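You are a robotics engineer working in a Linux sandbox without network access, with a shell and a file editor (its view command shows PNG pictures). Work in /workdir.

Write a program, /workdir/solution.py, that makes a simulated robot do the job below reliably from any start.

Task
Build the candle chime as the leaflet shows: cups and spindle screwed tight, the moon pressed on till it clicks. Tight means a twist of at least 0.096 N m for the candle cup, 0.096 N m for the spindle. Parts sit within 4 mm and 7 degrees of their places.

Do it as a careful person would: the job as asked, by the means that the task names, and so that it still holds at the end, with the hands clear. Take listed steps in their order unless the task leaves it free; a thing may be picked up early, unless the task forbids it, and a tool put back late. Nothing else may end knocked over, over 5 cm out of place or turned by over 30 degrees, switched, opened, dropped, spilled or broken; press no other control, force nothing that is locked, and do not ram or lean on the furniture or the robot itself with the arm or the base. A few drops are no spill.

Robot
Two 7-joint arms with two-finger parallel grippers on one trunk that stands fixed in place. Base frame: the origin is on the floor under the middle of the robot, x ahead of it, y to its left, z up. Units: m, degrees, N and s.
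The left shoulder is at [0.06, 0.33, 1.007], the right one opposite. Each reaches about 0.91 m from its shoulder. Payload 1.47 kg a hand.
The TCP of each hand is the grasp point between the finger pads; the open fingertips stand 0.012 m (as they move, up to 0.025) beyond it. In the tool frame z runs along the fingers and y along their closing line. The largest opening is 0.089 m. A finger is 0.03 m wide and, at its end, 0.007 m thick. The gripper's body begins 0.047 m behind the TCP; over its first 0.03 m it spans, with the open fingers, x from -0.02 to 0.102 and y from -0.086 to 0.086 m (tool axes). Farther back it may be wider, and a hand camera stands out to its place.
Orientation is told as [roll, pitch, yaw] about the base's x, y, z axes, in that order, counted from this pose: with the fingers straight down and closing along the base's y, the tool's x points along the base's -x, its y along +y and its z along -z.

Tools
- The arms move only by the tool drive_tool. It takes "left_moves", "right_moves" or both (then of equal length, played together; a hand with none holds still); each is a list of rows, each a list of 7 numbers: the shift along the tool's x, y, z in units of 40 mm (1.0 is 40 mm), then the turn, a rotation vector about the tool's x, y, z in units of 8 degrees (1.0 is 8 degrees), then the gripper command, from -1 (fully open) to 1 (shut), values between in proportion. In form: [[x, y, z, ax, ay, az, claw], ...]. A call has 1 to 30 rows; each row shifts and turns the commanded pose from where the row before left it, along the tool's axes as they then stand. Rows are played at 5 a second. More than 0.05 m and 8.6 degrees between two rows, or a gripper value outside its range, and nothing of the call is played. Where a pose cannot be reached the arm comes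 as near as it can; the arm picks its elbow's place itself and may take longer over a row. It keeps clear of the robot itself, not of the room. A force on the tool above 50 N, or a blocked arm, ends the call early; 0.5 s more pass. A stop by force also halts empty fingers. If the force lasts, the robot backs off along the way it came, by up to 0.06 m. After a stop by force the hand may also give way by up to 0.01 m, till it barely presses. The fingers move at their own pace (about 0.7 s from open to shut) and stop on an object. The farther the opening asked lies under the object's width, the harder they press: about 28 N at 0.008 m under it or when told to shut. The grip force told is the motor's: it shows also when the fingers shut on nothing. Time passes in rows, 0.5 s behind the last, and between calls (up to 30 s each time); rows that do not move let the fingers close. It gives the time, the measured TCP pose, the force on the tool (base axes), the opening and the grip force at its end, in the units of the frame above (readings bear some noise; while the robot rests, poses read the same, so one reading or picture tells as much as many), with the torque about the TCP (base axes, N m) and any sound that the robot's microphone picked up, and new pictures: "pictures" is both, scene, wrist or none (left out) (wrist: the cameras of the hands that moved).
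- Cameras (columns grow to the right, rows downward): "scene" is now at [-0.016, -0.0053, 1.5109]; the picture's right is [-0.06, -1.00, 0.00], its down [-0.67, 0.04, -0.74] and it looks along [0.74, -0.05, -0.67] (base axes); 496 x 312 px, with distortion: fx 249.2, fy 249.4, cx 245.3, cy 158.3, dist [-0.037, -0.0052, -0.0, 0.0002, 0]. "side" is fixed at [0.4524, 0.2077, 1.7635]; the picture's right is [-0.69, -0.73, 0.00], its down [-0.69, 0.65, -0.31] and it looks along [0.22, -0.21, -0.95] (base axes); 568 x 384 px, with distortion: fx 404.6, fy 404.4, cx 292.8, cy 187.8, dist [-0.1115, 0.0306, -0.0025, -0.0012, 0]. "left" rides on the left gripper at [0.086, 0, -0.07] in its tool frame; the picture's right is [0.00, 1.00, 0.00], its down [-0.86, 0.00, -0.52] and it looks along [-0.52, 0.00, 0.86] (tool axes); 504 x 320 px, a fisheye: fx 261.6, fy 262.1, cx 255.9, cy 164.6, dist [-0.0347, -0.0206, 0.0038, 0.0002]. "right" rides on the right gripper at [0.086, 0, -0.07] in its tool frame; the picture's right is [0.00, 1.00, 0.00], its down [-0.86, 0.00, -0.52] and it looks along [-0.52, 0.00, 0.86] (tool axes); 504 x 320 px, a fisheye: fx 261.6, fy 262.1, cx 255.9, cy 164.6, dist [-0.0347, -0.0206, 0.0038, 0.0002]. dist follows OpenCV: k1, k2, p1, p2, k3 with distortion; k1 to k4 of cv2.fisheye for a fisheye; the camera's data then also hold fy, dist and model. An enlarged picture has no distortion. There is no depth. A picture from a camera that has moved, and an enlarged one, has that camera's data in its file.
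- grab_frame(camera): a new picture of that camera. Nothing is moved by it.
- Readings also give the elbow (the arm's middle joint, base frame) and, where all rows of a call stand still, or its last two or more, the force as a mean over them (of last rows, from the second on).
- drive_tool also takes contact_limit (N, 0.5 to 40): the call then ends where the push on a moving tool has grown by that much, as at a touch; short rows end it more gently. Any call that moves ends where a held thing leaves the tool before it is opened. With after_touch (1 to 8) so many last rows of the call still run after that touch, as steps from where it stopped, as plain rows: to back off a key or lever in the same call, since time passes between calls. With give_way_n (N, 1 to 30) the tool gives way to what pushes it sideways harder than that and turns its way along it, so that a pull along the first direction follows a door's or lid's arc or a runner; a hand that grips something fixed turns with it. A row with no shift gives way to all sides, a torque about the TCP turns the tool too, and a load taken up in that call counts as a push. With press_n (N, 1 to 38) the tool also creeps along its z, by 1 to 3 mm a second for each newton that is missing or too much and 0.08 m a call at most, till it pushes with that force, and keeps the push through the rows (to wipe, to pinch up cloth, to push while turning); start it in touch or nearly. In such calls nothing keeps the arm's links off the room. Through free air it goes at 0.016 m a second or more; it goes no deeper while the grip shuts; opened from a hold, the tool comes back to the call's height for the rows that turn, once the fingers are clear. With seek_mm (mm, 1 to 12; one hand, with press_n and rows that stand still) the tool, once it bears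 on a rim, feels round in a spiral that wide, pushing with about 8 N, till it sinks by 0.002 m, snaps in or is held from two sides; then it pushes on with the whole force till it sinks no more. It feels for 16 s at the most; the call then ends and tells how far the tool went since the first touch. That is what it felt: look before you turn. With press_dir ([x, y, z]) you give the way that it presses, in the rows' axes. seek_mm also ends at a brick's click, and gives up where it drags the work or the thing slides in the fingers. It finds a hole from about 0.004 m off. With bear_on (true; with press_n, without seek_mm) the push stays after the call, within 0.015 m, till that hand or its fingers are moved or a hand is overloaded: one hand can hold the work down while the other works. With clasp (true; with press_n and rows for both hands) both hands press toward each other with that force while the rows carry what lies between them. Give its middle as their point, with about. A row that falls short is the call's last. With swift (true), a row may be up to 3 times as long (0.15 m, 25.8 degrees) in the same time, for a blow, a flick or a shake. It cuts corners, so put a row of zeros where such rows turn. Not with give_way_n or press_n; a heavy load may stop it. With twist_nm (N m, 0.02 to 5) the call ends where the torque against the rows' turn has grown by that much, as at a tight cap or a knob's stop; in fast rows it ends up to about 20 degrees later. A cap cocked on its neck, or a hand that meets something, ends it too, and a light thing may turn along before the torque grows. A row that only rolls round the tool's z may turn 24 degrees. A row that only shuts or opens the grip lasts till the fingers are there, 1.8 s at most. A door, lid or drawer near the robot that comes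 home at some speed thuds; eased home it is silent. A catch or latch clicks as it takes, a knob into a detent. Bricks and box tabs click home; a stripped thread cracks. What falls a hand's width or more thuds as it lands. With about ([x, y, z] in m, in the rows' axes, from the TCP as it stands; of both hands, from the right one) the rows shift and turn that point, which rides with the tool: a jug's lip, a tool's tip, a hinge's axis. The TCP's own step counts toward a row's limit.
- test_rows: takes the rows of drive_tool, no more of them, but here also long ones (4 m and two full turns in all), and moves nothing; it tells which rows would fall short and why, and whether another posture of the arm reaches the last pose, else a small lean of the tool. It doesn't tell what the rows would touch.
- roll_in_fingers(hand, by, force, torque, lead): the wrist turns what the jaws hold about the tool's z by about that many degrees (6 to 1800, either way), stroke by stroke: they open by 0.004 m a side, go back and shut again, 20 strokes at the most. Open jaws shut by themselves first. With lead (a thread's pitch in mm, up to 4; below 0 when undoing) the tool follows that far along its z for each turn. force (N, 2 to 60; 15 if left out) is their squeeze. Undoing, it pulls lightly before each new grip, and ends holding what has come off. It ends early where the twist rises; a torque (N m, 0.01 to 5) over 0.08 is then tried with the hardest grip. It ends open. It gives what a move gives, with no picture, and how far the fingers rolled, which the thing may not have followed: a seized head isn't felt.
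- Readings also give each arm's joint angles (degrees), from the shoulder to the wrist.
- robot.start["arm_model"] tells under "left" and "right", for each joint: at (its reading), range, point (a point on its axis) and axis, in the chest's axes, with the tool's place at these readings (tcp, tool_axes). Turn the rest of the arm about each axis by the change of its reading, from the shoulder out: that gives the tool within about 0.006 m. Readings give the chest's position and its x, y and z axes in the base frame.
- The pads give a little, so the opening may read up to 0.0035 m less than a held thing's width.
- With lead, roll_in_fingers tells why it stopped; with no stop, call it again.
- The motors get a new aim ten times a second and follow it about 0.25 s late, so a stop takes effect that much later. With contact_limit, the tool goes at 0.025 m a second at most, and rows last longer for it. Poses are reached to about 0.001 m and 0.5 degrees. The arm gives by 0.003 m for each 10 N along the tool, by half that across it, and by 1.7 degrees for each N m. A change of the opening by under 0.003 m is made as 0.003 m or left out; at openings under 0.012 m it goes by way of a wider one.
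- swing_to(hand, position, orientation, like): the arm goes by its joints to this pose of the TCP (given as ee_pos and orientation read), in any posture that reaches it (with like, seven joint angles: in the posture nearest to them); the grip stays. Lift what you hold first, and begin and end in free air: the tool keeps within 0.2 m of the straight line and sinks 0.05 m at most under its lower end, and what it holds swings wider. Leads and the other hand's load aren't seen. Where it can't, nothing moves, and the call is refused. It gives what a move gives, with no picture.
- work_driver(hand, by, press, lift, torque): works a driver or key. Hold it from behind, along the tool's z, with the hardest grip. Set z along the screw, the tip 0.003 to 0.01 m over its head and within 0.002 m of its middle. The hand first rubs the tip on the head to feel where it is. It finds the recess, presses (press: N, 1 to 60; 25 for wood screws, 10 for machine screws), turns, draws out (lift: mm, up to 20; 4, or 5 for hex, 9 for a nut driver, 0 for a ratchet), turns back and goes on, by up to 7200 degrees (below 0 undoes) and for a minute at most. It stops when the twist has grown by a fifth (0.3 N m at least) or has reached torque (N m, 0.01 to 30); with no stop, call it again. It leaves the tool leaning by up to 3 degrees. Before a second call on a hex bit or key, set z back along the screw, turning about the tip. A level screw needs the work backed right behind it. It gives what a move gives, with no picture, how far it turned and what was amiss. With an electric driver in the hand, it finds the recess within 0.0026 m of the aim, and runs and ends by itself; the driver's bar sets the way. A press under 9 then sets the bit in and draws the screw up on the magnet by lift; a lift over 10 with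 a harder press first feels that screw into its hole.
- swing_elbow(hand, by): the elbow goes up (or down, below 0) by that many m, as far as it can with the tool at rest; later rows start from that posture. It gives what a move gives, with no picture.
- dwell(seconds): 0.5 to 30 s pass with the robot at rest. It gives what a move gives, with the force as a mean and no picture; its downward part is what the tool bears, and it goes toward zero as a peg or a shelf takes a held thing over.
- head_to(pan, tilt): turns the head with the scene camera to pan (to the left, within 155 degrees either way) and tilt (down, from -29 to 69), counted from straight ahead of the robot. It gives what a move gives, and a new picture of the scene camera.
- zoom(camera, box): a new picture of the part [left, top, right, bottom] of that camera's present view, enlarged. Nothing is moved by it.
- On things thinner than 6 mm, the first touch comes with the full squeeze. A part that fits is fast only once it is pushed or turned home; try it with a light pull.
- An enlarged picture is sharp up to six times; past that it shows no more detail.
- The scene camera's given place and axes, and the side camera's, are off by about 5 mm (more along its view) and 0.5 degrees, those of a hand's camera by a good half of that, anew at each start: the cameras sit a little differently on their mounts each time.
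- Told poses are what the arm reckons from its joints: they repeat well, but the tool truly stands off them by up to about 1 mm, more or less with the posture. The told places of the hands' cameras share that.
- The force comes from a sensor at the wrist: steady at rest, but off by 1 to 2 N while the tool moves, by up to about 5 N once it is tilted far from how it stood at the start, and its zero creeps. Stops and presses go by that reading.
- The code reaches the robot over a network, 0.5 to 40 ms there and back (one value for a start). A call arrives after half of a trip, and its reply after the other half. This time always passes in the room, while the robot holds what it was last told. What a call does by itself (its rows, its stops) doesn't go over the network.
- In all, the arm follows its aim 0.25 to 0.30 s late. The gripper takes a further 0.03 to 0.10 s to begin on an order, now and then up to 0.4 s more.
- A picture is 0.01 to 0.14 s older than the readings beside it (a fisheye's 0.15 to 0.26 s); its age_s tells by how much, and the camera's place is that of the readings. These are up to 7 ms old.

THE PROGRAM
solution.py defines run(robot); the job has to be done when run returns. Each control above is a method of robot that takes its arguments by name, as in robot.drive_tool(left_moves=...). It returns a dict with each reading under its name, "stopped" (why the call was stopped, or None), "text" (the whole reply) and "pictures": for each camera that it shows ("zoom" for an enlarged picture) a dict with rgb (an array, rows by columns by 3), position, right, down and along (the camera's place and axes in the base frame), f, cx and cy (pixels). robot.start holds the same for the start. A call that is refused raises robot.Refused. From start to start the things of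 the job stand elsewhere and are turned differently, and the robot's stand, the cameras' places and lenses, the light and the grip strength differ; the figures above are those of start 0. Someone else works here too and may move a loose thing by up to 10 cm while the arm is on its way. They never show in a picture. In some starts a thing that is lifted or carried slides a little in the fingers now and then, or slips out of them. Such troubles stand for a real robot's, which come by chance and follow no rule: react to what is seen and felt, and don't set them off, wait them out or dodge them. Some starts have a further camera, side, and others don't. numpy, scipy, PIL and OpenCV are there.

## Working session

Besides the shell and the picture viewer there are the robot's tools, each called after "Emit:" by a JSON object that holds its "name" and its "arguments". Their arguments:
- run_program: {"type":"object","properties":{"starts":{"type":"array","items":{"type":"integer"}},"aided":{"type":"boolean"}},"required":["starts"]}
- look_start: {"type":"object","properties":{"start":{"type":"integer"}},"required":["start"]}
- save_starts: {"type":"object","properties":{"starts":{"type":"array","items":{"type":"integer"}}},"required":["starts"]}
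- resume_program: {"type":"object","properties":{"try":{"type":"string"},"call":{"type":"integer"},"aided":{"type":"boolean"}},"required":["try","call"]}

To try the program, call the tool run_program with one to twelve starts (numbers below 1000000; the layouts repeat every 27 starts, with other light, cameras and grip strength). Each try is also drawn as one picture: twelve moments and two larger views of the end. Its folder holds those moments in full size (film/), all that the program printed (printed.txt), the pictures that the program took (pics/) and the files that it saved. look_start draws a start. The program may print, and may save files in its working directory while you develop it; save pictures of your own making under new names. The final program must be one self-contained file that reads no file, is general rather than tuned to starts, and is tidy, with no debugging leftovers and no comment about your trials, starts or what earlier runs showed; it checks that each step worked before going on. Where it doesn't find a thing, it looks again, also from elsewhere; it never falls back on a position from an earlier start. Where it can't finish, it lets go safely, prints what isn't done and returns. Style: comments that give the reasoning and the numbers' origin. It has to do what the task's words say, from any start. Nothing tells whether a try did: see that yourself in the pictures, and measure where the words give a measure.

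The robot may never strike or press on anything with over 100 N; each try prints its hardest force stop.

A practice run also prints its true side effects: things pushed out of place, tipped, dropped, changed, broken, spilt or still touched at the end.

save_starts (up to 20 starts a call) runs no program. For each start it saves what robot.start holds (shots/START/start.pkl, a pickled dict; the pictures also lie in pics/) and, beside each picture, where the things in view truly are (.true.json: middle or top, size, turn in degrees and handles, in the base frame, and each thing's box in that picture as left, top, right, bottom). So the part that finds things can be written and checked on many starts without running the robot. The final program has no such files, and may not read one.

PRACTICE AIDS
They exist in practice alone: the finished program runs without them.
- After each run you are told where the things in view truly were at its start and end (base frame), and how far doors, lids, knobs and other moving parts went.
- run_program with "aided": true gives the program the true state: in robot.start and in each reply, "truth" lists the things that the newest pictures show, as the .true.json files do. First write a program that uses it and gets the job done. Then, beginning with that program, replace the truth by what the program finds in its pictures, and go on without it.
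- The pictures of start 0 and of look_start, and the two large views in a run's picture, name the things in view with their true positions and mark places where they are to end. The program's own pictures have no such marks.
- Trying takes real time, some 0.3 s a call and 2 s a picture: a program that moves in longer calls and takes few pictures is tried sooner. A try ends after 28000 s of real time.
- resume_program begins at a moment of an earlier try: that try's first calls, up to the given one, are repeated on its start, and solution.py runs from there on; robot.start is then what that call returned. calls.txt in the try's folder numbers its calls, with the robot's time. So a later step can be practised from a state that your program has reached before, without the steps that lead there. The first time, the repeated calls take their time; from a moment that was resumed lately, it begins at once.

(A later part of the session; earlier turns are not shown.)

```bash
cd /workdir; cat src/f_plan.py; sed -n 1,330p src/g_job.py | head -c 16000
```

```text
# ------------------------------------------------------------------ planning

HOVER = 15 * MM         # over the top of a seat, while the part's place in the fingers is still unsure


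@dataclass
class Plan:
    """How one arm holds a part along a path."""
    arm: Arm
    grip: Grip
    centre: np.ndarray      # of where the pads bear, in the part's frame
    hold: np.ndarray        # the tool's pose in the part's frame
    opening: float          # mm, to reach round the part and to let go of it
    path: np.ndarray        # the part's poses, from where it is taken to where it is let go
    cost: float

    @property
    def tools(self):
        """The tool's poses along the path, and stood off from both its ends."""
        tools = self.path @ self.hold
        return np.concatenate([tools, tools[[0, -1]] @ move(z=-STAND_OFF)])


def shortfall(value, least, wanted, weight=1):
    """A cost: 0 from the wanted value up, the weight at the least, and steep and forbidding below that."""
    short = np.maximum(wanted - value, 0) / (wanted - least)
    return np.where(short > 1, FORBIDDEN * np.minimum(short, 8), weight * short ** 2)


def plan_hold(arm, kind, grip, leans, path_of, space, rival=None):
    """The best way for the arm to hold the part by this grip, leaned within a range, along one of the paths.

    path_of(rows of three numbers from 0 to 1) gives stacks of the part's poses and a cost for each.
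    The rival, a Space in the part's frame, is the other hand while that holds the part too.
    """
    points, tip = grip.points(kind.mesh), fingertip(grip.width) * MM
    skin = thinned(kind.mesh.skin, kind.mesh.radius / 20 + MM)
    backs = move(z=-STAND_OFF * np.array([0.25, 0.6, 1]))

    def decode(rows):
        heading, lean, x, z, pad_x, pad_z, margin = rows.T[:7]
        heading = 180 * (abs(heading) > 90) if grip.flat else heading
        hold = move(x, 0, z) @ tool_axes(heading, lean) @ move(-pad_x, 0, -pad_z)
        # The pads are 30 by 37 mm, less 1.5 mm for errors. The length that they bear on steadies the part.
        x, _, z = np.moveaxis(apply(inverse(hold), points), -1, 0)
        bears = np.clip(np.min([15 * MM - abs(x), tip - z, z - tip + 37 * MM], 0) / (1.5 * MM) - 0.5, 0, 1) + 1e-9
        centre = bears @ points / bears.sum(1, keepdims=True)
        steady = np.sqrt(12 * dot(bears, length(points - centre[:, None]) ** 2) / (bears.sum(1) + 0.5))
        return centre, steady, hold, grip.width + 2 * margin, *path_of(rows[:, 7:])

    def cost(rows, bar):
        centre, steady, hold, opening, path, total = decode(rows)
        whole = length(np.ptp(points, axis=0))
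        total = total + shortfall(steady, min(5 * MM, 0.35 * whole), min(22 * MM, 0.9 * whole), 2)
        # Friction alone bears the weight's torque about the closing line.
        tools = path @ hold[:, None]
        overhang = (path[:, 0, :3, :3] @ (kind.mesh.middle * UP - centre)[..., None])[..., 0]
        total += (dot(np.cross(UP, tools[:, 0, :3, 1]), overhang) / 0.02) ** 2
        # Also wanted: 7 mm between each open finger and the part, little lean, and an easy posture.
        total += shortfall(rows[:, 6], 2, 7, 0.7) + 0.3 * (rows[:, 1] / 60) ** 2
        total += 0.3 * (apart(tools, arm.home)[1] / 120).mean(1) ** 2
        ends = tools[:, [0, -1]]
        tools = np.concatenate([tools, (ends[:, :, None] @ backs).reshape(len(rows), -1, 4, 4)], 1)
        total += shortfall(-arm.strain(tools).max(1), -0.9, 0, 2)

        def fits(i):
            """The part must not stand out of the gripped width near the pads."""
            return shortfall(gaps(hold[i], hand_boxes(grip.width + 5), skin).min(1), 1.2 * MM, 2.3 * MM)

        def passes(back, i):
            return shortfall(gaps(hold[i] @ back, hand_boxes(opening[i]), skin).min(1), MM, 2 * MM, 0.3)

        def clears_rival(back, width, i):
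            gap = gaps(hold[i] @ back, hand_boxes(width[i]), rival.points) - rival.radii
            return shortfall(gap.min(1), MM, 6 * MM)

        def clears(poses, width, wanted, i):
            return shortfall(space.clearance(arm, poses[i], width[i]), MM, wanted, 0.5)

        # The dearer checks come last, and only for the rows that may still win.
        shut = np.full(len(rows), grip.width)
        meetings = ((np.eye(4), shut), (np.eye(4), opening), (backs[1], opening)) if rival else ()
        checks = [fits, *(partial(clears_rival, *each) for each in meetings),
                  *(partial(passes, back) for back in backs),
                  *(partial(clears, poses, shut, 5 * MM) for poses in ends.swapaxes(0, 1)),
                  *(partial(clears, poses, opening, 6 * MM) for poses in tools.swapaxes(0, 1))]
        for check in checks:
            i = total < min(bar, np.sort(total)[:100][-1] + FORBIDDEN)
            total[i] += check(i) if i.any() else 0
            total[~i] += FORBIDDEN
        return total

    (x_low, _, z_low), (x_high, _, z_high) = points.min(0), points.max(0)
    rows, value = search(cost, (-180, leans[0], x_low, z_low, -14 * MM, tip - 30 * MM, 2.5, 0, 0, 0),
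                         (180, leans[1], x_high, z_high, 14 * MM, tip, 8, 1, 1, 1), first=2000, batch=200, rounds=12)
    centre, _, hold, opening, path, _ = decode(rows[None])
    return Plan(arm, grip, centre[0], hold[0], max(opening[0], 13), path[0], value)


def best_plan(arms, thing, grips, path_of, space, rival=None):
    """The best plan of any arm, grip and lean, likeliest first; None if none is allowed."""
    best = None
    arms = sorted(arms, key=lambda arm: length(thing.middle - arm.shoulder))
    for leans, grip, arm in itertools.product(((-10, 40), (40, 95), (-75, -10)), grips, arms):
        plan = plan_hold(arm, thing.kind, grip, leans, path_of, space, rival)
        if plan.cost < (best.cost if best else FORBIDDEN):
            best = plan
        if best and best.cost < 1.5:
            break
    return best


def lifting(thing):
    """The path that lifts the thing out of where it is."""
    start = thing.pose
    path = pose(np.outer((0, 0.5, 1), start[:3, 2] if thing.sunk else UP) * (thing.sunk * MM + HOVER)) @ start
    return lambda u: (np.repeat(path[None], len(u), 0), np.zeros(len(u)))


def lowering(seat):
    """Paths that lower a part into the seat, turned in any way that looks the same."""
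    kind, period = seat.kind, seat.kind.period

    def path_of(u):
        spins = 360 * u[:, 0] - 180
        if 0 < period < 360:
            spins = period * np.floor(spins / period)
        # A part that has no such way may go on turned all the same, at the price of turning it right later.
        price = np.minimum(abs(spins) / 5, 1 + abs(spins) / 180) * (period == 360)
        # Where the hand can't follow it all the way, a part may be let go a little early; it then slides home.
        early = u[:, 1] * min(0.3 * kind.depth, 6) * (not kind.short)
        heights = vector(kind.depth + HOVER / MM, (kind.depth + kind.short) / 2 + early, kind.short + early)
        return seat.home @ turn(z=spins[:, None]) @ move(z=heights * MM), price + early / 4
    return path_of


def carrying(thing, seat):
    """Paths that lift the thing and lower it into the seat."""
    def path_of(u):
        (up, _), (down, cost) = lifting(thing)(u), lowering(seat)(u)
        return np.concatenate([up, down], 1), cost
    return path_of


def twisting(thing, degrees):
    """Paths that turn the thing about its axis: by the degrees, or by as much of them as the arm can in one stroke."""
    def path_of(u):
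        sweep = np.sign(degrees) * np.minimum(abs(degrees), 30 + 130 * u[:, 0])
        return thing.pose @ turn(z=np.outer(sweep, np.linspace(0, 1, 7))), 4 - 4 * abs(sweep) / min(abs(degrees), 160)
    return path_of


def ease(arm, tools, opening, space, wanted):
    """What it costs the arm to be at each tool pose, and stood off from it, with the wanted gap to everything."""
    total = 0.3 * (apart(tools, arm.home)[1] / 120) ** 2
    for T in (tools, tools @ move(z=-STAND_OFF)):
        total += shortfall(-arm.strain(T), -0.9, 0, 2)
        i = total < 3 * FORBIDDEN
        total[i] += shortfall(space.clearance(arm, T[i], opening, laden=False), wanted / 4, wanted)
    return total


def rival_of(plan):
    """The hand of a plan, shut, open and on its way back, in the part's frame."""
    hands = [(plan.hold @ move(z=-back), hand_boxes(width))
             for back, width in ((0, plan.grip.width), (0, plan.opening), (0.02, plan.opening))]
    return Space(None, filling(hands, 3 * MM), [plan.centre])


def meeting(plans, kind, middle, space):
    """Where in the air, over the table near its middle, two hands can both hold the part; None if nowhere."""
    def part(rows):
        return pose(rows[:, :3]) @ turn(*rows[:, 3:].T) @ pose(-kind.mesh.middle)

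    def cost(rows, _):
        # Low, so that a slip is no long fall; and each arm on its own side, so that the forearms don't cross.
        total = 3 * (rows[:, 2] - middle[2]) + shortfall(space.room(rows[:, :3]) - kind.mesh.radius, 0.01, 0.04)
        spread = sum(np.sign(plan.arm.shoulder[1]) * plan.arm.links(part(rows) @ plan.hold)[1][:, 1] for plan in plans)
        total += shortfall(spread, 0.2, 0.4)
        return total + sum(ease(plan.arm, part(rows) @ plan.hold, plan.opening, space, 0.03) for plan in plans)

    rows, value = search(cost, np.r_[middle + (-0.13, -0.3, 0.08), -180, -90, -180],
                         np.r_[middle + (0.05, 0.3, 0.35), 180, 90, 180], first=5000, rounds=14)
    return part(rows[None])[0] if value < FORBIDDEN else None


def plan_nudge(arm, thing, space):
    """The straight push with shut fingertips that gives the thing the most room: cost, first and last tool pose."""
    skin, tip = thing.skin[::len(thing.mesh.skin) // 40], fingertip(0) * MM
    floor = space.ground(thing.middle[None])[0]
    corners = vector(*grid((-15, 15), (-7.5, 7.5)).T) * MM

    def decode(rows):
        way, back, far, heading, lean, tilt = rows.T
        ahead, axes = turn(z=way)[:, :3, 0], tool_axes(heading, lean) @ turn(x=tilt)
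        tips = thing.middle - ahead * back[:, None]
        tips[:, 2] = floor + HOVER / 2 - apply(axes, corners)[..., 2].min(1)
        return pose(tips) @ axes @ move(z=-tip), ahead, far[:, None] * ahead

    def cost(rows, _):
        start, ahead, push = decode(rows)
        gap = gaps(move(z=-HOVER / 2) @ start, hand_boxes(0), skin).min(1)
        moved = push - ahead * gap[:, None]
        # What counts is room over the thing, where the hand's body will be; and to push with the fingers' broad side.
        goal = thing.middle + moved
        total = shortfall(gap, 2 * MM, 5 * MM) + shortfall(space.room(goal + 0.06 * UP), 0.02, 0.12, 6)
        total += 2 * arm.strain(pose(goal) @ tool_axes(0, 0)) + dot(start[:, :3, 0], ahead) ** 2
        shares = np.linspace(0, 1, 5)
        total += np.max([ease(arm, pose(share * push) @ start, 0, space, 6 * MM) for share in shares], 0)
        room = np.min([space.room(skin + share * moved[:, None]).min(1) for share in shares], 0)
        total += FORBIDDEN * (room < min(space.room(skin).min() - MM, 5 * MM))
        # It must end well on the ground that it lies on, and no nearer the table's edge, whose place is not known.
        uneven = (abs(space.ground(goal[:, None] + around(0, thing.mesh.radius)) - floor) > MM).any(1)
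        return total + FORBIDDEN * (uneven | (goal[:, 0] < min(thing.middle[0], arm.home[0, 3])))

    rows, value = search(cost, (-180, 0.01, 0.03, -180, -20, -30), (180, 0.02 + thing.mesh.radius, 0.1, 180, 45, 30),
                         first=3000, rounds=12)
    start, _, push = decode(rows[None])
    return value, start[0], pose(push[0]) @ start[0]


# ----------------------------------------------------------------------- job

TRIES = 5               # of each step
ALLOWED_SHIFT, ALLOWED_TURN = 4 * MM, 7     # the task's bounds on a part's place
GIVE = 0.15 * MM        # how far the arm gives sideways for each newton
TIGHT = 0.16            # N m: the 0.096 that is asked, and three times the torque reading's noise
CONFIRMED = 0.8         # of that, when read again as a mean: still twice its noise over the 0.096
SNUG = 0.09             # N m: well over the noise, and what the fingers can still give on a thin shaft
PITCH = 1 * MM
PRESSES = (12, 18, 24, 32)      # N: a push fit takes from 6 to 30


class Seat(Thing):
    """A part as it sits on its parent; the place is given in the parent's frame (mm)."""

    def __init__(self, kind, parent, x=0, y=0, z=0, turned_by=0):
        self.parent, self.place, self.tried = parent, move(x * MM, y * MM, z * MM) @ turn(z=turned_by), False
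        super().__init__(kind, [*parent.links, Link(self.place)])

    @property
    def home(self):
        return self.parent.pose @ self.place

    @property
    def height(self):
        """How far it is short of home."""
        return (inverse(self.home) @ self.pose)[2, 3]

    @property
    def spun(self):
        return bearing((inverse(self.home) @ self.pose)[:3, 0])

    def set(self, height, spun=0):
        self.links[-1].nominal, self.links[-1].correction = self.place @ move(z=height) @ turn(z=spun), np.zeros(6)


class Job(World):

    # ---- looking

    def picture(self, arm, thing, margin=0.01):
        return self.shoot(arm, around(thing.middle, thing.mesh.radius + margin))

    def pictures(self, arms, points):
        """A close picture from each arm, and from the last a wide one: close ones hardly show the base's turn."""
        views = [self.shoot(arm, points) for arm in arms]
        wide = np.concatenate([points, around(self.base.middle, (PLATE[0], PLATE[0], 0))])
        return [*views, self.shoot(arms[-1], wide, views[-1].links[0])]

    def pictures_of(self, arms, thing, margin=0.01):
        return self.pictures(arms, around(thing.middle, thing.mesh.radius + margin))

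    def face(self, arm, thing, down=35):
        """Brings the arm's camera close to the thing, looking from so many degrees off straight down."""
        def wish(T, eye):
            sight = eye - thing.middle
            return ((angle(sight, UP) - down) / 15) ** 2 + 15 * abs(length(sight) - 2.2 * thing.mesh.radius)

        space = self.space([thing.middle], arm)
        self.travel(arm, self.viewpoint(arm, thing.middle, space, wish, near=thing.mesh.radius + 3 * MM))

    def besides(self, *things):
        return [other for other in self.things if other not in things]

    def stack(self, top):
        """A built part, all that it stands on, and what stands on it."""
        return [self.base, *(seat for seat in self.built if seat.links[-1] in top.links or seat.parent is top)]

    def recognise(self, thing, views):
        """From afar, a part can be mistaken for itself lying another way: tries all ways again on close pictures."""
        others, spots = self.besides(thing), self.spots(0.003)
        locate(thing, views, slack(thing, 4), others)
        rival = seek(thing.kind, views, spots[length((spots - thing.middle)[:, :2]) < 0.025], others, enough=1)
        was = likeness(thing.kind, thing.pose[None], views, around=others)[0]
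        note(self.robot, 'recognise', thing.kind.name, round(was, 2), thing.pose[:3, 2], *((rival.pose[:3, 2],) if rival else ()))
        if rival and likeness(thing.kind, rival.pose[None], views, around=others)[0] > 1.2 * was:
            thing.links = rival.links
        self.refind(thing, views)

    def refind(self, thing, views):
        """Corrects a loose thing's pose by close pictures."""
        share = pinpoint(thing, views, self.besides(thing))
        note(self.robot, 'refind', thing.kind.name, round(share, 2), thing.middle / MM, 'tilt', round(angle(thing.pose[:3, 2], UP), 1), 'yaw', round(bearing(thing.pose[:3, 0])), views=views, things=[thing])
        if share < SEEN:
            self.loose.remove(thing)
            self.refuted.append(thing)
            raise Trouble(f"the {thing.kind.name} is no longer where it was seen")

    def find_load(self, arm, views):
        """Finds how the part truly sits between the fingers, and gives the leeways of that."""
        load = arm.load
        load.links[0] = next(view for view in views if arm.camera.mount in view.links).links[0]
        free_to_spin = bool(load.kind.period) and not arm.plan.grip.flat and not arm.plan.grip.at

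        def slips(mm, degrees):
            """The pads hold it in their middle and along their plane; it can slide and turn in that plane."""
            return {load.links[1]: leeway((mm, 0.3, mm), (1, degrees, 1)),
                    load.links[2]: leeway(0, (0, 0, 4 * free_to_spin))}

        # It most likely sits as it was taken, or as last seen. A wider search counts only if it fits clearly better,
        # since the end of a part is easily matched to the rim of the seat behind it.
        best, most, last_seen = None, -1, load.links[1].correction
        for start, mm, degrees in ((np.zeros(6), 0, 0), (last_seen, 0, 0), (last_seen, 3, 8), (last_seen, 15, 30)):
            load.links[1].correction, leeways = start, slips(max(mm, 3), max(degrees, 8))
            width = 1.5 * scan(load, views, leeways, self.things) if mm else 5
            share = adjust([load], views, leeways, width, self.things)[0][0]
            if free_to_spin and (best is None or share < 0.5):
                scan_spin(load, views, min(45, load.kind.period / 2), self.things)
                share = adjust([load], views, leeways, 5, self.things)[0][0]
            if share > most + 0.04:
                best, most = (leeways, [(link.nominal, link.correction) for link in leeways]), share
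            if mm and most > 0.5:
                break
        leeways, states = best
        for link, state in zip(leeways, states):
            link.nominal, link.correction = state
        return leeways

    def measure(self, top, views, holder=None):
        """Corrects the poses of a built part and its stack, and of the holder's load, by close pictures.

        The first view's hand counts as standing where it is told, so that the result is good for that hand's moves.
        Gives, for each part of the stack, the share of its outline that is seen.
        """
        stack, held = self.stack(top) if top else [], [holder.load] if holder else []
        leeways = {seat.links[-1]: leeway((side, side, 0.5), (tilt, tilt, spun))
                   for seat in stack[1:] for side, tilt, spun in [seat.kind.play]}
        leeways[self.base.links[0]] = leeway((2, 2, 0.5), (0.1, 0.1, 1))
        leeways.update({view.links[0]: 1.5 * POSE_ERROR for view in views if view.links[0] is not views[0].links[0]})
        leeways.update(self.find_load(holder, views) if holder else {})

        def fitted():
            shares, counts = np.transpose(adjust(stack + held, views, leeways, 8, self.besides(*stack)))
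            return shares, counts, np.average(shares[:len(stack)], weights=counts[:len(stack)] + 1e-9) if stack else 1

        shares, counts, share = fitted()
        # The lightest touch sets the carrier, a striker or the wheel spinning.
        spun = [seat for seat, seen, count in zip(stack, shares, counts)
                if seat.kind.spins_freely and seen < 0.55 and count > 100]
        for seat in spun:
            seat.links[-1].correction = np.zeros(6)     # a fit at the wrong spin has left it askew
            scan_spin(seat, views, seat.kind.period / 2, self.besides(seat))
        if spun:
            shares, counts, share = fitted()
        note(None, searched := share < 0.5, quiet=1)
        if share < 0.5:
            # The base may have been pushed, and the column may lean by its 2.3 degrees of play.
            ranges = {self.base.links[0]: leeway((3, 3, 0)),
                      **{seat.links[-1]: leeway(0, (2.5, 2.5, 0)) for seat in stack if seat.kind is COLUMN}}
            scan(stack[counts[:len(stack)].argmax()], views, ranges, self.besides(*stack))
            shares, counts, share = fitted()
        self.base.links[0].accept()
        note(self.robot, 'measure', 'SEARCHED' * int(searched), 'SPUN' * len(spun), {t.kind.name[:4]: (round(float(s), 2), int(n)) for t, s, n in zip(stack + held, shares, counts) if n}, 'base', self.base.pose[:3, 3] / MM, round(bearing(self.base.pose[:3, 0]), 1), *[('lean', (t.pose[:2, 2] / DEG).round(1)) for t in stack if t.kind is COLUMN], *[('held', (l.links[1].correction / leeway(1, 1)).round(1), round(float(bearing((l.links[1].nominal @ l.links[2].pose @ holder.plan.hold)[:3, 0])), 1)) for l in held], 'obs', [(v.links[0].correction[:3] / MM).round(1) for v in views[1:2]], views=views, things=stack + held)
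        if share < SEEN:
            raise Trouble(f"the {top.kind.name} is no longer where it was seen")
        if held and shares[-1] < SEEN:
            raise Trouble(f"the {held[0].kind.name} is not seen between the fingers")
        return dict(zip(stack, shares))

    def occupant(self, seat, views):
        """The part that the pictures show in the seat, home or part of the way; None if an empty seat fits better."""
        self.measure(seat.parent, views)
        views = views[:-1]      # the wide one adds nothing here
        stack = [thing for thing in self.stack(seat.parent) if thing is not seat]
        best, most = None, evidence(stack, views, self.besides(seat, *stack))
        note(None, empty := most, quiet=1)
        for height in (seat.height, *np.arange(0, seat.kind.depth + 4, 6) * MM):
            thing = Thing(seat.kind, [Link(seat.pose @ move(z=height - seat.height))])
            share = pinpoint(thing, views, self.besides(seat))
            weight = evidence([*stack, thing], views, self.besides(seat, *stack))
            if weight > most:
                best, most = thing, weight
                note(None, kept := share, quiet=1)
                if share > 0.6:
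                    break
        off = inverse(seat.home) @ (best or seat).pose
        note(self.robot, 'check', seat.kind.name, best and round(kept, 2), 'evidence', round(most - empty), off[:3, 3] / MM, rotvec(off) / DEG, views=views, things=[best or seat])
        return best

    @staticmethod
    def sits(thing, seat, short):
        """Whether the thing is in the seat or at most so many mm short of it, to 3/4 of the task's bounds."""
        if thing is None:
            return False
        off = inverse(seat.home) @ thing.pose
        x, y, z = (apply(off, thing.mesh.middle[None] * UP)[0] - thing.mesh.middle * UP) / MM
        return np.hypot(x, y) < 3 and -3 < z < short + 2 and angle(off[:3, 2], UP) < 5

    def inspect(self, seat):
        """The seat's occupant, seen from two new places."""
        for arm in self.arms:
            self.face(arm, seat, RANDOM.uniform(45, 75))
        return self.occupant(seat, self.pictures_of(self.arms, seat, 0.03))

    def check(self, arm, seat, short):
        """The seat's occupant, seen from where the hands are; if it doesn't seem to sit there, from new places."""
        thing = self.occupant(seat, self.pictures_of((arm, self.other(arm)), seat, 0.015))
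        return thing if self.sits(thing, seat, short) else self.inspect(seat)

    # ---- gripping

    def plan(self, thing, path_of, grips=None, arms=None, rival=None):
        ends = path_of(np.full((1, 3), 0.5))[0][0, [0, -1]]
        space = self.space(apply(ends, thing.mesh.middle[None])[:, 0], without=[thing])
        plan = best_plan(arms or self.arms, thing, grips or thing.kind.grips, path_of, space, rival)
        note(self.robot, 'plan', thing.kind.name, plan=plan)
        return plan

    def plans_for(self, thing, seat):
        """One plan that takes the thing to the seat; else two, with a meeting in the air between them; else none."""
        direct = self.plan(thing, carrying(thing, seat))
        if direct and direct.cost < 4.5:
            return [direct]
        for grip, arm in itertools.product(thing.kind.grips, self.nearest_first(thing)):
            giver = self.plan(thing, lifting(thing), [grip], [arm])
            taker = giver and self.plan(thing, lowering(seat), arms=[self.other(arm)], rival=rival_of(giver))
            if taker and (direct is None or max(giver.cost, taker.cost) + 2 < direct.cost):
                middle = self.tray.pose[:3, 3]
                place = meeting([giver, taker], thing.kind, middle, self.space([middle + 0.2 * UP], without=[thing]))
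                if place is not None:
                    giver.path, taker.path = np.r_[giver.path, place[None]], np.r_[place[None], taker.path]
                    return [giver, taker]
        return [direct] if direct else []

    def nearest_first(self, thing):
        return sorted(self.arms, key=lambda arm: length(thing.middle - arm.shoulder))

    def make_way(self, arm, tools, opening):
        """Sends the other hand home if it is near where this one is to go."""
        other = self.other(arm)
        space = Space(None, filling(other.bodies(other.aim, other.width)), tools[:1, :3, 3])
        if space.clearance(arm, tools, opening).min() < 0.04:
            self.go_home(other)

    def stand_off(self, plan, thing):
        """Goes to where the open fingers point at the thing."""
        if not self.other(plan.arm).load:
            self.make_way(plan.arm, plan.tools, plan.opening)
        plan.arm.set_fingers(plan.opening)
        self.travel(plan.arm, thing.pose @ plan.hold @ move(z=-STAND_OFF))

    def pick(self, thing, seat):
        """Picks the thing up for the seat, and gives the plans; none if there is no grip for that."""
        views = []
        if not thing.sunk:
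            arm = self.nearest_first(thing)[0]
            self.face(arm, thing)
            views.append(self.picture(arm, thing, 0.025))
            self.recognise(thing, views)
        for _ in range(3):
            plans = self.plans_for(thing, seat)
            if not plans:
                return plans
            plan, arm = plans[0], plans[0].arm
            self.stand_off(plan, thing)
            views.insert(0, self.picture(arm, thing))
            self.refind(thing, views)
            if length(thing.skin - apply(plan.path[0], thing.mesh.skin)).max() < 3 * MM:
                break
        # Should the grip fail, it is not known where the thing is.
        self.loose.remove(thing)
        arm.reach(plan, thing)
        arm.squeeze()
        arm.carry(thing.kind)
        arm.slide(pose(plan.path[2, :3, 3] - plan.path[0, :3, 3]) @ arm.aim, 6 * MM)
        return plans

    def hand_over(self, giver, taker):
        """Passes the part from one hand to the other."""
        load = giver.arm.load
        self.make_way(giver.arm, giver.tools, giver.opening)
        self.travel(giver.arm, giver.path[-1] @ giver.hold)
        load.links[0] = Link(giver.arm.told)
        for _ in range(2):
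            self.stand_off(taker, load)
            self.measure(None, [self.picture(plan.arm, load) for plan in (taker, giver)], giver.arm)
        taker.arm.reach(taker, load)
        taker.arm.squeeze()
        giver.arm.withdraw()
        taker.arm.carry(load.kind)

    def nudge(self, thing):
        """Pushes a loose part along the ground, away from what keeps the hands off it."""
        space = self.space([thing.middle], without=[thing])
        pushes = [(*plan_nudge(arm, thing, space), arm) for arm in self.arms]
        cost, start, end, arm = min(pushes, key=lambda push: push[0])
        note(self.robot, 'nudge', arm.name, round(cost, 1), start[:3, 3] / MM, end[:3, 3] / MM, start[:3, 2])
        if thing.sunk or cost >= FORBIDDEN:
            raise Trouble(f"no hand can get at the {thing.kind.name}")
        over = start @ move(z=-STAND_OFF)
        self.make_way(arm, np.array([start, end, over]), 0)
    
```

```bash
cd /workdir; sed -n 250,680p src/g_job.py
```

```text
            views.append(self.picture(arm, thing, 0.025))
            self.recognise(thing, views)
        for _ in range(3):
            plans = self.plans_for(thing, seat)
            if not plans:
                return plans
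            plan, arm = plans[0], plans[0].arm
            self.stand_off(plan, thing)
            views.insert(0, self.picture(arm, thing))
            self.refind(thing, views)
            if length(thing.skin - apply(plan.path[0], thing.mesh.skin)).max() < 3 * MM:
                break
        # Should the grip fail, it is not known where the thing is.
        self.loose.remove(thing)
        arm.reach(plan, thing)
        arm.squeeze()
        arm.carry(thing.kind)
        arm.slide(pose(plan.path[2, :3, 3] - plan.path[0, :3, 3]) @ arm.aim, 6 * MM)
        return plans

    def hand_over(self, giver, taker):
        """Passes the part from one hand to the other."""
        load = giver.arm.load
        self.make_way(giver.arm, giver.tools, giver.opening)
        self.travel(giver.arm, giver.path[-1] @ giver.hold)
        load.links[0] = Link(giver.arm.told)
        for _ in range(2):
            self.stand_off(taker, load)
            self.measure(None, [self.picture(plan.arm, load) for plan in (taker, giver)], giver.arm)
        taker.arm.reach(taker, load)
        taker.arm.squeeze()
        giver.arm.withdraw()
        taker.arm.carry(load.kind)

    def nudge(self, thing):
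        """Pushes a loose part along the ground, away from what keeps the hands off it."""
        space = self.space([thing.middle], without=[thing])
        pushes = [(*plan_nudge(arm, thing, space), arm) for arm in self.arms]
        cost, start, end, arm = min(pushes, key=lambda push: push[0])
        note(self.robot, 'nudge', arm.name, round(cost, 1), start[:3, 3] / MM, end[:3, 3] / MM, start[:3, 2])
        if thing.sunk or cost >= FORBIDDEN:
            raise Trouble(f"no hand can get at the {thing.kind.name}")
        over = start @ move(z=-STAND_OFF)
        self.make_way(arm, np.array([start, end, over]), 0)
        arm.set_fingers(0)
        self.travel(arm, over, rest=0)
        self.loose.remove(thing)
        self.surveyed = False
        # The ground is felt for, since a thin part gives the fingertips only a millimetre or two to push on.
        arm.slide(start, 5 * MM, contact_limit=5)
        arm.slide(move(z=-HOVER) @ start, MM, contact_limit=2)
        if arm.told[2, 3] < start[2, 3] - HOVER / 4:
            arm.slide(move(z=1.5 * MM) @ arm.told, rest=1)
            arm.slide(move(z=arm.aim[2, 3] - end[2, 3]) @ end, 4 * MM, contact_limit=6)
        arm.slide(arm.aim @ move(z=-STAND_OFF), 10 * MM)

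    def fetch(self, seat):
        """Gets a part for the seat into a hand that can bring it there, and gives that hand's plan."""
        for _ in range(3):
            self.survey()
            # Out of a row the nearest comes first: the far seats are served first, and they need the most lean.
            things = sorted((thing for thing in self.loose if thing.kind is seat.kind),
                            key=lambda thing: thing.middle[0] if thing.sunk else length(thing.middle - seat.middle))
            if not things:
                raise Trouble(f"no {seat.kind.name} is to be seen")
            for thing in things:
                plans = self.pick(thing, seat)
                if len(plans) == 2:
                    self.hand_over(*plans)
                if plans:
                    return plans[-1]
            self.nudge(things[0])
        raise Trouble(f"no hand can get at a {seat.kind.name}")

    def set_down(self, arm):
        """Lays the load on a free place of the mat."""
        kind, hold, opening = arm.load.kind, inverse(arm.in_hand), arm.plan.opening
        ways = np.array([T for T, _ in rests(kind)][bool(kind.holder):])
        self.go_home(self.other(arm))
        space = self.space([self.tray.pose[:3, 3]], arm)

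        def part(rows):
            x, y, fall, yaw, way = rows.T
            return self.tray.pose @ move(x, y, fall) @ turn(z=yaw) @ ways[np.minimum(way, len(ways) - 1).astype(int)]

        def cost(rows, _):
            T = part(rows)
            room = space.room(apply(T, kind.mesh.skin[::len(kind.mesh.skin) // 30])).min(1)
            return (rows[:, 2] / (4 * MM) + np.floor(rows[:, 4]) + shortfall(room, 5 * MM, 35 * MM, 3)
                    + ease(arm, T @ hold, opening, space, 5 * MM))

        x, y = TRAY_HALF - 0.04
        goal = part(search(cost, (-x, -y, 0, -180, 0), (x, y, 0.08, 180, len(ways)), first=3000)[0][None])[0] @ hold
        self.travel(arm, move(z=2 * HOVER) @ goal, rest=0)
        arm.slide(move(z=-4 * MM) @ goal, 2 * MM, contact_limit=3)
        arm.withdraw()

    def free_hands(self):
        for arm in sorted(self.arms, key=lambda arm: bool(arm.load)):
            if arm.load:
                self.set_down(arm)
            elif arm.plan:
                arm.withdraw()

    # ---- joining

    def watch(self, plan, target, earlier):
        """Puts the other hand's camera where it sees the target from the side, and gives that line of sight.

        It looks across the working camera's line, across the plane in which the part can slip, and not as earlier.
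        """
        arm, other = plan.arm, self.other(plan.arm)
        tools = plan.tools[[-5, -3, -1]]    # over the seat, in it, and drawn back
        working = unit((tools[0] @ arm.camera.pose)[:3, 3] - target)

        def wish(T, eye):
            sight = unit(eye - target)
            return (2 * dot(sight, working) ** 2 + 2 * (1 - abs(dot(sight, tools[0, :3, 1]))) ** 2
                    + ((angle(sight, UP) - 62) / 18) ** 2 + 12 * length(eye - target)
                    + sum(np.maximum(3 - angle(sight, each) / 12, 0) for each in earlier))

        space = self.space([target], other, extra=[filling(arm.bodies(T, plan.opening)[:2]) for T in tools])
        self.travel(other, self.viewpoint(other, target, space, wish, near=0.022), rest=SETTLE * bool(earlier))
        return (other.aim @ other.camera.pose)[:3, 3] - target

    def insert(self, plan, seat):
        """Brings the held part over its seat, lines it up by both cameras, lowers it and lets go."""
        arm, kind = plan.arm, seat.kind
        end = inverse(seat.home) @ plan.path[-1]
        spun, last, mouth = bearing(end[:3, 0]), end[2, 3], kind.depth * MM
        joint = (seat.home @ move(z=mouth))[:3, 3]

        def tool(height):
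            return seat.home @ turn(z=spun) @ move(z=height) @ inverse(arm.in_hand)

        def height():
            return (inverse(seat.home) @ arm.told @ arm.in_hand)[2, 3]

        def measure():
            points = np.concatenate([around(joint, 0.03), apply(arm.told @ arm.in_hand, kind.mesh.skin[::10])])
            self.measure(seat.parent, self.pictures((arm, self.other(arm)), points), arm)
            # The hand makes up for a slip by standing otherwise than planned, and there may be no room for that.
            tools = np.array([tool(mouth), tool(last), tool(last) @ move(z=-STAND_OFF)])
            gap = self.space([joint]).clearance(arm, tools, plan.opening, laden=False).min()
            if gap < -2 * MM or arm.strain(tools).max() > 1.2:
                raise Trouble(f"the {kind.name} has slipped too far in the fingers")

        def lower():
            """Slowly where it meets its seat and where it gets home, since a stop comes 0.3 s late."""
            free, aside, stalls = arm.feel(joint)[0], np.zeros(3), 0
            bottom = last - 1.5 * MM * (last < (kind.short + 0.5) * MM)
            for goal, step in ((max(mouth - 5 * MM, bottom), MM), (last + 4 * MM, 3 * MM), (bottom, MM)):
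                while height() > goal + MM and not arm.slide(pose(aside) @ tool(goal), step, contact_limit=3):
                    if height() < last + 1.5 * MM:
                        return True
                    # A chamfer pushes it toward the middle; the arm follows by as much as it has given.
                    force = arm.feel(joint)[0] - free
                    note(self.robot, 'stall', round(height() / MM, 1), force)
                    aside, stalls = aside + force * GIVE * (1, 1, 0), stalls + 1
                    if stalls > 4:
                        return False
            return True

        seat.tried, sights = True, []
        seat.set(kind.short * MM, spun * (kind.period == 360))
        for _ in range(3):
            sights.append(self.watch(plan, joint + 5 * MM * UP, sights))
            self.travel(arm, tool(mouth + HOVER))
            measure()
            arm.slide(tool(mouth + 3 * MM), 4 * MM, rest=SETTLE)
            measure()
            if lower():
                note(self.robot, 'seated', round(height() / MM, 1), round(last / MM, 1))
                return arm.withdraw()
            arm.slide(move(z=mouth + HOVER - height()) @ arm.aim, 3 * MM, rest=SETTLE)
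        raise Trouble(f"the {kind.name} does not go into its seat")

    def fit(self, seat):
        """Fetches a part and puts it into the seat. After a slip it may have fallen in, wholly or in part."""
        kind = seat.kind
        thing = self.inspect(seat) if seat.tried else None
        if not self.sits(thing, seat, kind.short):
            if thing:
                thing.sunk = kind.depth
                self.loose.append(thing)
            plan = self.fetch(seat)
            self.insert(plan, seat)
            thing = self.check(plan.arm, seat, kind.short)
            if not self.sits(thing, seat, kind.short):
                raise Trouble(f"the {kind.name} is not seen in its seat")
        if kind.spins_freely:
            seat.set(seat.height, wrap(bearing((inverse(seat.home) @ thing.pose)[:3, 0]), kind.period))
        self.built.append(seat)

    def grasp(self, seat, degrees, grips=None):
        """Puts a hand's fingers round a built part to turn it that way; gives the hand and how far it can turn."""
        plan = self.plan(seat, twisting(seat, degrees), grips)
        if plan is None:
            raise Trouble(f"no hand can turn the {seat.kind.name}")
        self.stand_off(plan, seat)
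        self.measure(seat, self.pictures_of([plan.arm], seat))
        plan.arm.reach(plan, seat)
        return plan.arm, bearing((inverse(plan.path[0]) @ plan.path[-1])[:3, 0])

    def screw(self, seat):
        """Screws the part down by its widest grip; a long thread first by whichever grip allows the longest strokes."""
        kind = seat.kind
        if seat.height > 4 * PITCH:
            self.strokes(seat, kind.grips, SNUG)[0].withdraw()
        arm, tight = self.strokes(seat, kind.grips[:1], TIGHT)
        if tight and seat.parent is not self.base:
            # The twist has taken the column to the end of its play of about 7 degrees: back to the middle.
            arm.squeeze([seat.pose @ turn(z=4) @ inverse(seat.pose) @ arm.aim], rest=1)
        arm.withdraw()
        thing = self.check(arm, seat, 0)
        if not (tight and self.sits(thing, seat, 0)):
            seat.set((inverse(seat.home) @ (thing or seat).pose)[2, 3])
            raise Trouble(f"the {kind.name} is not screwed home")

    def strokes(self, seat, grips, enough):
        """Turns the part clockwise in strokes till the twist is enough; gives the hand and whether it got so."""
        arm, sweep = self.grasp(seat, -1000, grips)
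        sweep, hold, axis = abs(sweep), arm.plan.hold, seat.pose[:3, 3]

        def turned():
            return -bearing((inverse(seat.pose) @ arm.aim @ inverse(hold))[:3, 0])

        def arc(end):
            """From where the tool is to that angle. It follows the thread, and presses on it by up to 1 N."""
            angles = np.linspace(turned(), end, int(abs(end - turned()) / ROW[1]) + 2)[1:]
            return seat.pose @ turn(z=-angles) @ move(z=-(PITCH / 360 + 0.3 * MM / sweep) * angles) @ hold

        def twist(readings):
            return np.mean([arm.feel(axis)[1][2] for _ in range(readings)])

        def meets(free):
            """One stroke. Where a twist stops it, it goes on in small steps, each felt at rest, till that is enough."""
            arm.aim, twists = arm.told, []
            arm.squeeze(arc(sweep), twist_nm=SNUG)
            for _ in range(int(sweep)):
                if turned() > sweep - 2:
                    break
                twists.append(arm.feel(axis, arc(turned() + 2.5))[1][2] - free)
                note(self.robot, 'twist', round(turned()), round(twists[-1], 3))
                if twists[-1] > enough:
                    return True
                if len(twists) >= 3 and max(twists[-3:]) < SNUG / 2:
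                    arm.play(arc(sweep), twist_nm=SNUG)
                    twists = []
            return False

        free, left = twist(2), 360 * (seat.height / PITCH + 1.5)
        while left > 0:
            met = meets(free)
            if met:
                # The sensor's zero wanders with the posture, so the twist is read again, against the open hand.
                held = twist(3)
                arm.set_fingers(arm.plan.opening)
                held -= twist(3)
                note(self.robot, 'confirm', round(held, 3))
                if held > CONFIRMED * enough:
                    seat.set(0)
                    return arm, True
            note(self.robot, 'stroke', round(turned()), 'z', round((inverse(seat.home) @ arm.told @ inverse(hold))[2, 3] / MM, 1))
            left -= max(turned(), 30)
            seat.links[-1].nominal = seat.links[-1].nominal @ move(z=-np.clip(seat.height, 0, PITCH * turned() / 360))
            arm.set_fingers(arm.plan.opening, arc(0))
            free = twist(2) if met else free
        return arm, False

    def align(self, seat, heading, share=0.5):
        """Turns a part that is free to spin till it points as on the leaflet, to that share of the task's bounds."""
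        reach = max([MM, *(length(each.place[:2, 3]) for each in self.built if each.parent is seat)])
        allowed = share * min(ALLOWED_TURN, ALLOWED_SHIFT / reach / DEG)

        def missing(*arms):
            self.face(arms[-1], seat)
            if self.measure(seat, self.pictures_of(arms, seat))[seat] < CLEARLY_SEEN:
                raise Trouble(f"the {seat.kind.name} is not seen clearly")
            note(self.robot, 'align', len(arms), round(wrap(heading - bearing((inverse(self.base.pose) @ seat.pose)[:3, 0]), seat.kind.period), 1))
            return wrap(heading - bearing((inverse(self.base.pose) @ seat.pose)[:3, 0]), seat.kind.period)

        arm = self.nearest_first(seat)[0]
        for _ in range(6):
            degrees = missing(arm)
            if abs(degrees) > allowed:
                # A flat part hardly shows its turn to a camera that faces it, so a second one has to agree.
                degrees = missing(arm, self.other(arm))
            if abs(degrees) <= allowed:
                return
            arm, sweep = self.grasp(seat, degrees)
            angles = np.linspace(0, sweep, int(abs(sweep) / 5) + 2)[1:]
            arm.squeeze(seat.pose @ turn(z=angles) @ arm.plan.hold, rest=2)
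            seat.set(seat.height, bearing((inverse(seat.home) @ arm.told @ inverse(arm.plan.hold))[:3, 0]))
            arm.withdraw()
        raise Trouble(f"the {seat.kind.name} does not turn into place")

    def press(self, seat):
        """Presses the moon down till it clicks, with the side of the shut fingers, which is flat and held level."""
        space = self.space([seat.middle], without=[seat])
        top = np.ptp(seat.mesh.skin[:, 2])

        def tool(headings, height):
            """The fingers' side lies 15 mm under the TCP; it bears 8 mm beyond it, in the middle of the pads."""
            place = (seat.home @ move(z=top + height))[:3, 3] + 15 * MM * UP
            return pose(place) @ tool_axes(headings, 90) @ move(z=-8 * MM)

        # Across the crescent, lest its edge get between the fingers.
        headings = np.arange(-120, 120, 3.0)
        along = 4 * np.cos((headings - bearing(seat.pose[:3, 0])) * DEG) ** 8
        costs = np.array([ease(arm, tool(headings, 0), 0, space, 10 * MM) + along for arm in self.arms])
        if costs.min() >= FORBIDDEN:
            raise Trouble(f"no hand can press the {seat.kind.name}")
        arm, heading = self.arms[costs.min(1).argmin()], headings[costs.min(0).argmin()]
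        # The shut fingers would hide it, so it is measured beforehand.
        self.face(arm, seat, 60)
        self.measure(seat, self.pictures_of([arm], seat, 0.03))
        over = tool(heading, seat.height + HOVER)
        self.make_way(arm, np.array([over, over @ move(z=-STAND_OFF)]), 0)
        arm.set_fingers(0)
        self.travel(arm, over, rest=0)
        arm.heard, clicked = "", False
        if not arm.slide(tool(heading, -3 * MM), 2 * MM, contact_limit=3):
            for force in PRESSES:
                arm.play(rest=12, press_n=force, press_dir=[-1, 0, 0])
                note(self.robot, 'press', force, arm.told[:3, 3] / MM, arm.read('force'), arm.heard)
                clicked = "snap" in arm.heard or "click" in arm.heard
                if clicked:
                    break
        # Straight up and well clear, since a drag on the moon would leave the column leaning.
        arm.aim = arm.told
        arm.slide(move(z=2 * HOVER) @ arm.aim, 3 * MM, rest=1)
        if not clicked:
            raise Trouble(f"the {seat.kind.name} does not click")
        seat.set(0, seat.spun)

    def straighten(self, top, column):
        """Stands the column upright by the topmost part: once pushed to the end of its play, it stays leaning."""
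        whole = Thing(None, self.base.links, Mesh(box(10, 10, 0, 280)))
        for _ in range(3):
            for arm in self.arms:
                self.face(arm, whole, 60)
            self.measure(top, [self.picture(arm, whole) for arm in self.arms])
            off = (self.base.pose - top.pose)[:3, 3] * (1, 1, 0)
            note(self.robot, 'straighten', off / MM)
            if length(off) < 0.75 * ALLOWED_SHIFT:
                return
            arm, _ = self.grasp(top, 1)
            arm.squeeze(line(arm.aim, pose((self.base.pose - top.pose)[:3, 3] * (1, 1, 0)) @ arm.aim, MM), rest=2)
            arm.withdraw()
            column.set(0, column.spun)
        raise Trouble("the column stays leaning")

    # ---- the whole

    def prepare(self):
        """Brings both arms into their working posture and calibrates the cameras."""
        for arm in self.arms:
            arm.slide(move(z=max(0, arm.home[2, 3] - arm.aim[2, 3])) @ arm.aim)
            arm.swing_home()
        self.calibrate()

    def steps(self):
        """The leaflet's steps in its order. Heights are those of each seat over its parent's underside."""
        cups = [Seat(CUP, self.base, x, y, 8) for x, y in STUDS]
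        column = Seat(COLUMN, self.base, z=8)
        bar, spindle = Seat(BAR, column, z=119.6, turned_by=90), Seat(SPINDLE, column, z=124.1)
        # The carrier first points an arm at the robot: turned as on the leaflet, its far eye is out of reach.
        carrier, moon = Seat(CARRIER, spindle, z=72, turned_by=-145), Seat(MOON, spindle, z=112.7, turned_by=90)
        vane = Seat(VANE, spindle, z=88)
        strikers = [Seat(STRIKER, carrier, 78 * np.cos(eye * DEG), 78 * np.sin(eye * DEG), -53) for eye in EYES]
        headings = [(seat, -90) for seat in (carrier, *strikers)]
        return [*((step, cup) for cup in cups for step in (self.fit, self.screw)),
                (self.fit, column), (self.fit, bar), (self.fit, spindle), (self.screw, spindle),
                *((self.fit, Seat(CANDLE, cup, z=13)) for cup in cups),
                *((self.fit, Seat(BELL, bar, x, z=6.8)) for x in (-52, 52)),
                (self.fit, carrier), *((self.fit, striker) for striker in strikers),
                *((self.align, seat, heading) for seat, heading in headings),
                (self.fit, vane), (self.align, vane, 0),
                (self.fit, moon), (self.align, moon, 90), (self.press, moon),
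                # Last, a look at all that later steps may have moved; only what is near its bound is touched again.
                *((self.align, seat, heading, 0.8) for seat, heading in (*headings, (vane, 0))),
                (self.straighten, moon, column)]

    def do(self, step, *arguments):
        """Does a step, with free hands and a true picture of the table."""
        self.free_hands()
        self.survey()
        step(*arguments)

    def leave(self):
        """Lays down what is held, and takes both hands clear."""
        self.free_hands()
        for arm in self.arms:
            self.go_home(arm)

    def persist(self, action, *arguments):
        """Tries the action till it works, and tells whether it did."""
        for _ in range(TRIES):
            try:
                action(*arguments)
                return True
            except Exception as trouble:    # also a refused call, or a fit that breaks down: a new look is the remedy
                note(self.robot, 'TROUBLE', trouble)
                print(f"trouble: {trouble}")
                self.surveyed = False
        return False

    def build(self):
        """Goes through the steps, and gives the names of those not done."""
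        if not self.persist(self.prepare):
            return ["every step"]
        steps, undone = self.steps(), []
        names = [f"{step.__name__} the {seat.kind.name}" for step, seat, *_ in steps]
        for number, (step, *arguments) in enumerate(steps):
            if not self.persist(self.do, step, *arguments):
                # The leaflet's order forbids going on without a part; one that only points wrongly is no hindrance.
                if step != self.align:
                    return undone + names[number:]
                undone.append(names[number])
        return undone


def run(robot):
    job = Job(robot)
    undone = job.build()
    if not job.persist(job.leave):
        undone.append("take the hands clear")
    print("not done: " + ", ".join(undone) if undone else "the chime is built")
```

```bash
cd /workdir; cat dev.py exp.py show.sh; ls runs | tail -20; grep -n leant runs/02[5-7]*/log.txt | cut -c1-400
```

```text
# ================================================================ DEV HARNESS
import pickle, time as _time, os as _os, sys as _sys
np.set_printoptions(precision=2, suppress=True, linewidth=170)
_G = globals()
def _names():
    d = {}
    for k, v in _G.items():
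        if isinstance(v, (Kind, Mesh)): d[id(v)] = k
        if isinstance(v, Kind):
            d[id(v.mesh)] = k + '.mesh'
            if v.holder: d[id(v.holder)] = k + '.holder'
    return d
def save(path, obj):
    names = _names()
    class P(pickle.Pickler):
        def persistent_id(self, o):
            if hasattr(type(o), 'IS_ROBOT'): return 'ROBOT'
            if isinstance(o, type) and _G.get(o.__name__) is o: return o.__name__
            return names.get(id(o))
        def reducer_override(self, o):
            if isinstance(o, View):
                return _G['View'], (dict(rgb=o.rgb, f=o.f, cx=o.centre[0], cy=o.centre[1]), o.links, o.screens, o.palette)
            return NotImplemented
    with open(path, 'wb') as f: P(f).dump(obj)
def load(path, robot=None):
    class U(pickle.Unpickler):
        def persistent_load(self, n):
            if n == 'View': return lambda a, b, c, d=None: View(a, b, c, d)
            return robot if n == 'ROBOT' else eval(n, _G)
    with open(path, 'rb') as f: return U(f).load()
class Spy:
    """Counts calls, keeps the last reply and the truth."""
    IS_ROBOT = True
    def __init__(s, robot): s.r, s.start, s.Refused, s.n, s.t, s.truth, s.log = robot, robot.start, robot.Refused, 0, 0, [], open('log.txt', 'w', 1)
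    def __getattr__(s, name):
        f = getattr(s.r, name)
        def call(**k):
            out = f(**k); s.n += 1; s.t = out.get('t', s.t); s.truth = out.get('truth') or s.truth
            h = 'left' if 'left_moves' in k else 'right' if 'right_moves' in k else None
            if h:
                known = ('left', 'right', 't:', 'chest', 'head', 'stopped', 'truth')
                extra = ' '.join(x for x in out['text'].split('\n') if not x.startswith(known))
                print(s.n, 't', out['t'], h[0], len(k[h + '_moves']), {a: b for a, b in k.items() if 'moves' not in a} or '', 'p', out[h + '_ee_pos'], 'F', out.get(h + '_mean force', out[h + '_force']),
                      'T', out[h + '_torque'], 'w', out[h + '_width'], 'j', np.round(out[h + '_joint angles']).astype(int).tolist(), (out['stopped'] or '')[:150], extra[:200], file=s.log)
            else: print(s.n, name, k, *([out['t'], np.round(out[k['hand'] + '_joint angles']).astype(int).tolist(), out[k['hand'] + '_ee_pos'], out['stopped'] or ''] if 'hand' in k else []), file=s.log)
            return out
        return call
JOB = None
def note(robot, *a, views=None, things=None, plan=None, quiet=0):
    if quiet: return
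    if a[0] == 'TROUBLE' and not isinstance(a[1], Trouble):
        import traceback; print(traceback.format_exc()[-900:])
    if plan:
        p = plan; T = p.path[[0, -1]] @ p.hold
        a += (p.arm.name, 'w', p.grip.width, 'cost %.1f lean %.0f' % (p.cost, np.arctan2(p.hold[2, 0], -p.hold[2, 2]) / DEG), 'head', wrap(bearing(T[:, :3, 1]) + 90).round(), 'centre', (p.centre / MM).round(1), 'op %.0f' % p.opening)
    print('##', *a, file=robot.log if robot else None)
    if a[0] == 'TROUBLE': print('call', robot.n, end=' ')
    if views and robot:
        others = [t for t in JOB.things if t not in things]
        sheet('v%04d_%s.jpg' % (robot.n, a[0]), [draw(v, things, others) for v in views], len(views))
        save('m%04d.pk' % robot.n, (JOB, views, things))
def draw(view, things, around=(), scale=1):
    im = cv2.resize(view.rgb, None, fx=scale, fy=scale, interpolation=cv2.INTER_CUBIC).copy()
    sc = view.screens_of([*things, *around])
    for t in things:
        p = view.outline(t.mesh, t.pose, sc, 300)
        for u, v in (view.pixels(apply(t.pose, t.mesh.points[p])) + .5) * scale - .5:
            cv2.circle(im, (int(round(u)), int(round(v))), 0, (255, 0, 0), -1)
    return im
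def sheet(path, ims, cols):
    from PIL import Image
    h, w = max(i.shape[0] for i in ims), max(i.shape[1] for i in ims)
    o = Image.new('RGB', (w * cols, h * -(-len(ims) // cols)))
    for k, i in enumerate(ims): o.paste(Image.fromarray(i), (w * (k % cols), h * (k // cols)))
    o.save(path, quality=92)
STOP_AFTER, SKIP = 99, ()
def dev_run(robot, checkpoint=None):
    import traceback
    global JOB
    robot, wall = Spy(robot), _time.time()
    try:
        if checkpoint:
            job, steps = load(checkpoint, robot); robot.n = int(checkpoint[:-3].rsplit('_', 1)[1]); JOB = job
        else:
            JOB = job = Job(robot); job.persist(job.prepare)
            steps = [(s[0].__name__, *s[1:]) for s in job.steps() if s[1].kind not in SKIP][:STOP_AFTER]
        while steps:
            note(robot, '========', steps[0][0], steps[0][1].kind.name, 't', robot.t, 'wall', round(_time.time() - wall)); save('c%02d_%d.pk' % (len(steps), robot.n), (job, steps))
            if not job.persist(job.do, getattr(job, steps[0][0]), *steps[0][1:]):
                print('FAILED', steps[0][0], steps[0][1].kind.name)
                if steps[0][0] != 'align': break
            steps.pop(0)
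        job.persist(job.leave)
    except Exception: print(traceback.format_exc()[-700:])
    print('built', len(JOB.built), 't', robot.t, 'calls', robot.n, 'wall', round(_time.time() - wall))
def run(robot): dev_run(robot)
show () 
{ 
    awk -v a=$2 -v b=$3 '$1+0>=a&&$1+0<=b&&$1!="##"{f=1} $1!="##"&&$1+0>b{f=0} f' runs/$1/log.txt | sed 's/stopped in row.*was asked.*/LIMIT/; s/array(//g; s/np.float64//g; s/ T \[[^]]*\]//' | grep -v " zoom " | cut -c1-${4:-230}
}
022_start1
022_start2
022_start8
023_start0
023_start1
023_start2
023_start5
024_start12
024_start13
024_start3
024_start4
025_start12
025_start13
025_start3
025_start4
026_start3
027_start27
027_start28
027_start29
027_start32
runs/027_start27/log.txt:1016:698 t 1441.6 r 12 {'contact_limit': 5} p [0.6311, 0.2721, 0.8204] F [-0.7, 0.0, 0.0] T [-0.01, -0.05, -0.1] w 0.0268 j [10, 100, 72, 63, -52, -10, -37]  the right forearm leant on something, up to 15 N
runs/027_start27/log.txt:1017:699 t 1443.0 r 1  p [0.6295, 0.2735, 0.8215] F [-1.58, 0.07, 0.64] T [-0.09, 0.0, -0.13] w 0.012 j [10, 100, 72, 63, -52, -10, -38]  the right forearm leant on something, up to 15 N
runs/027_start27/log.txt:1018:700 t 1444.8 r 6  p [0.6304, 0.2729, 0.8503] F [-0.6, 0.3, 0.2] T [-0.06, -0.02, -0.1] w 0.012 j [9, 94, 67, 66, -49, -12, -33]  the right forearm leant on something, up to 9 N
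runs/027_start27/log.txt:1020:702 t 1456.1 r 22  p [0.7357, -0.1032, 0.8788] F [-0.39, 0.75, 0.3] T [-0.08, -0.06, -0.12] w 0.012 j [-36, 101, 93, 68, -28, 58, -82]  the right forearm leant on something, up to 20 N
runs/027_start32/log.txt:467:332 t 738.7 r 13  p [0.805, -0.1293, 0.8147] F [1.17, 1.64, 0.07] T [-0.13, 0.07, 0.04] w 0.0365 j [-28, 75, 58, 77, -20, 20, -59]  the right forearm leant on something, up to 5 N
```

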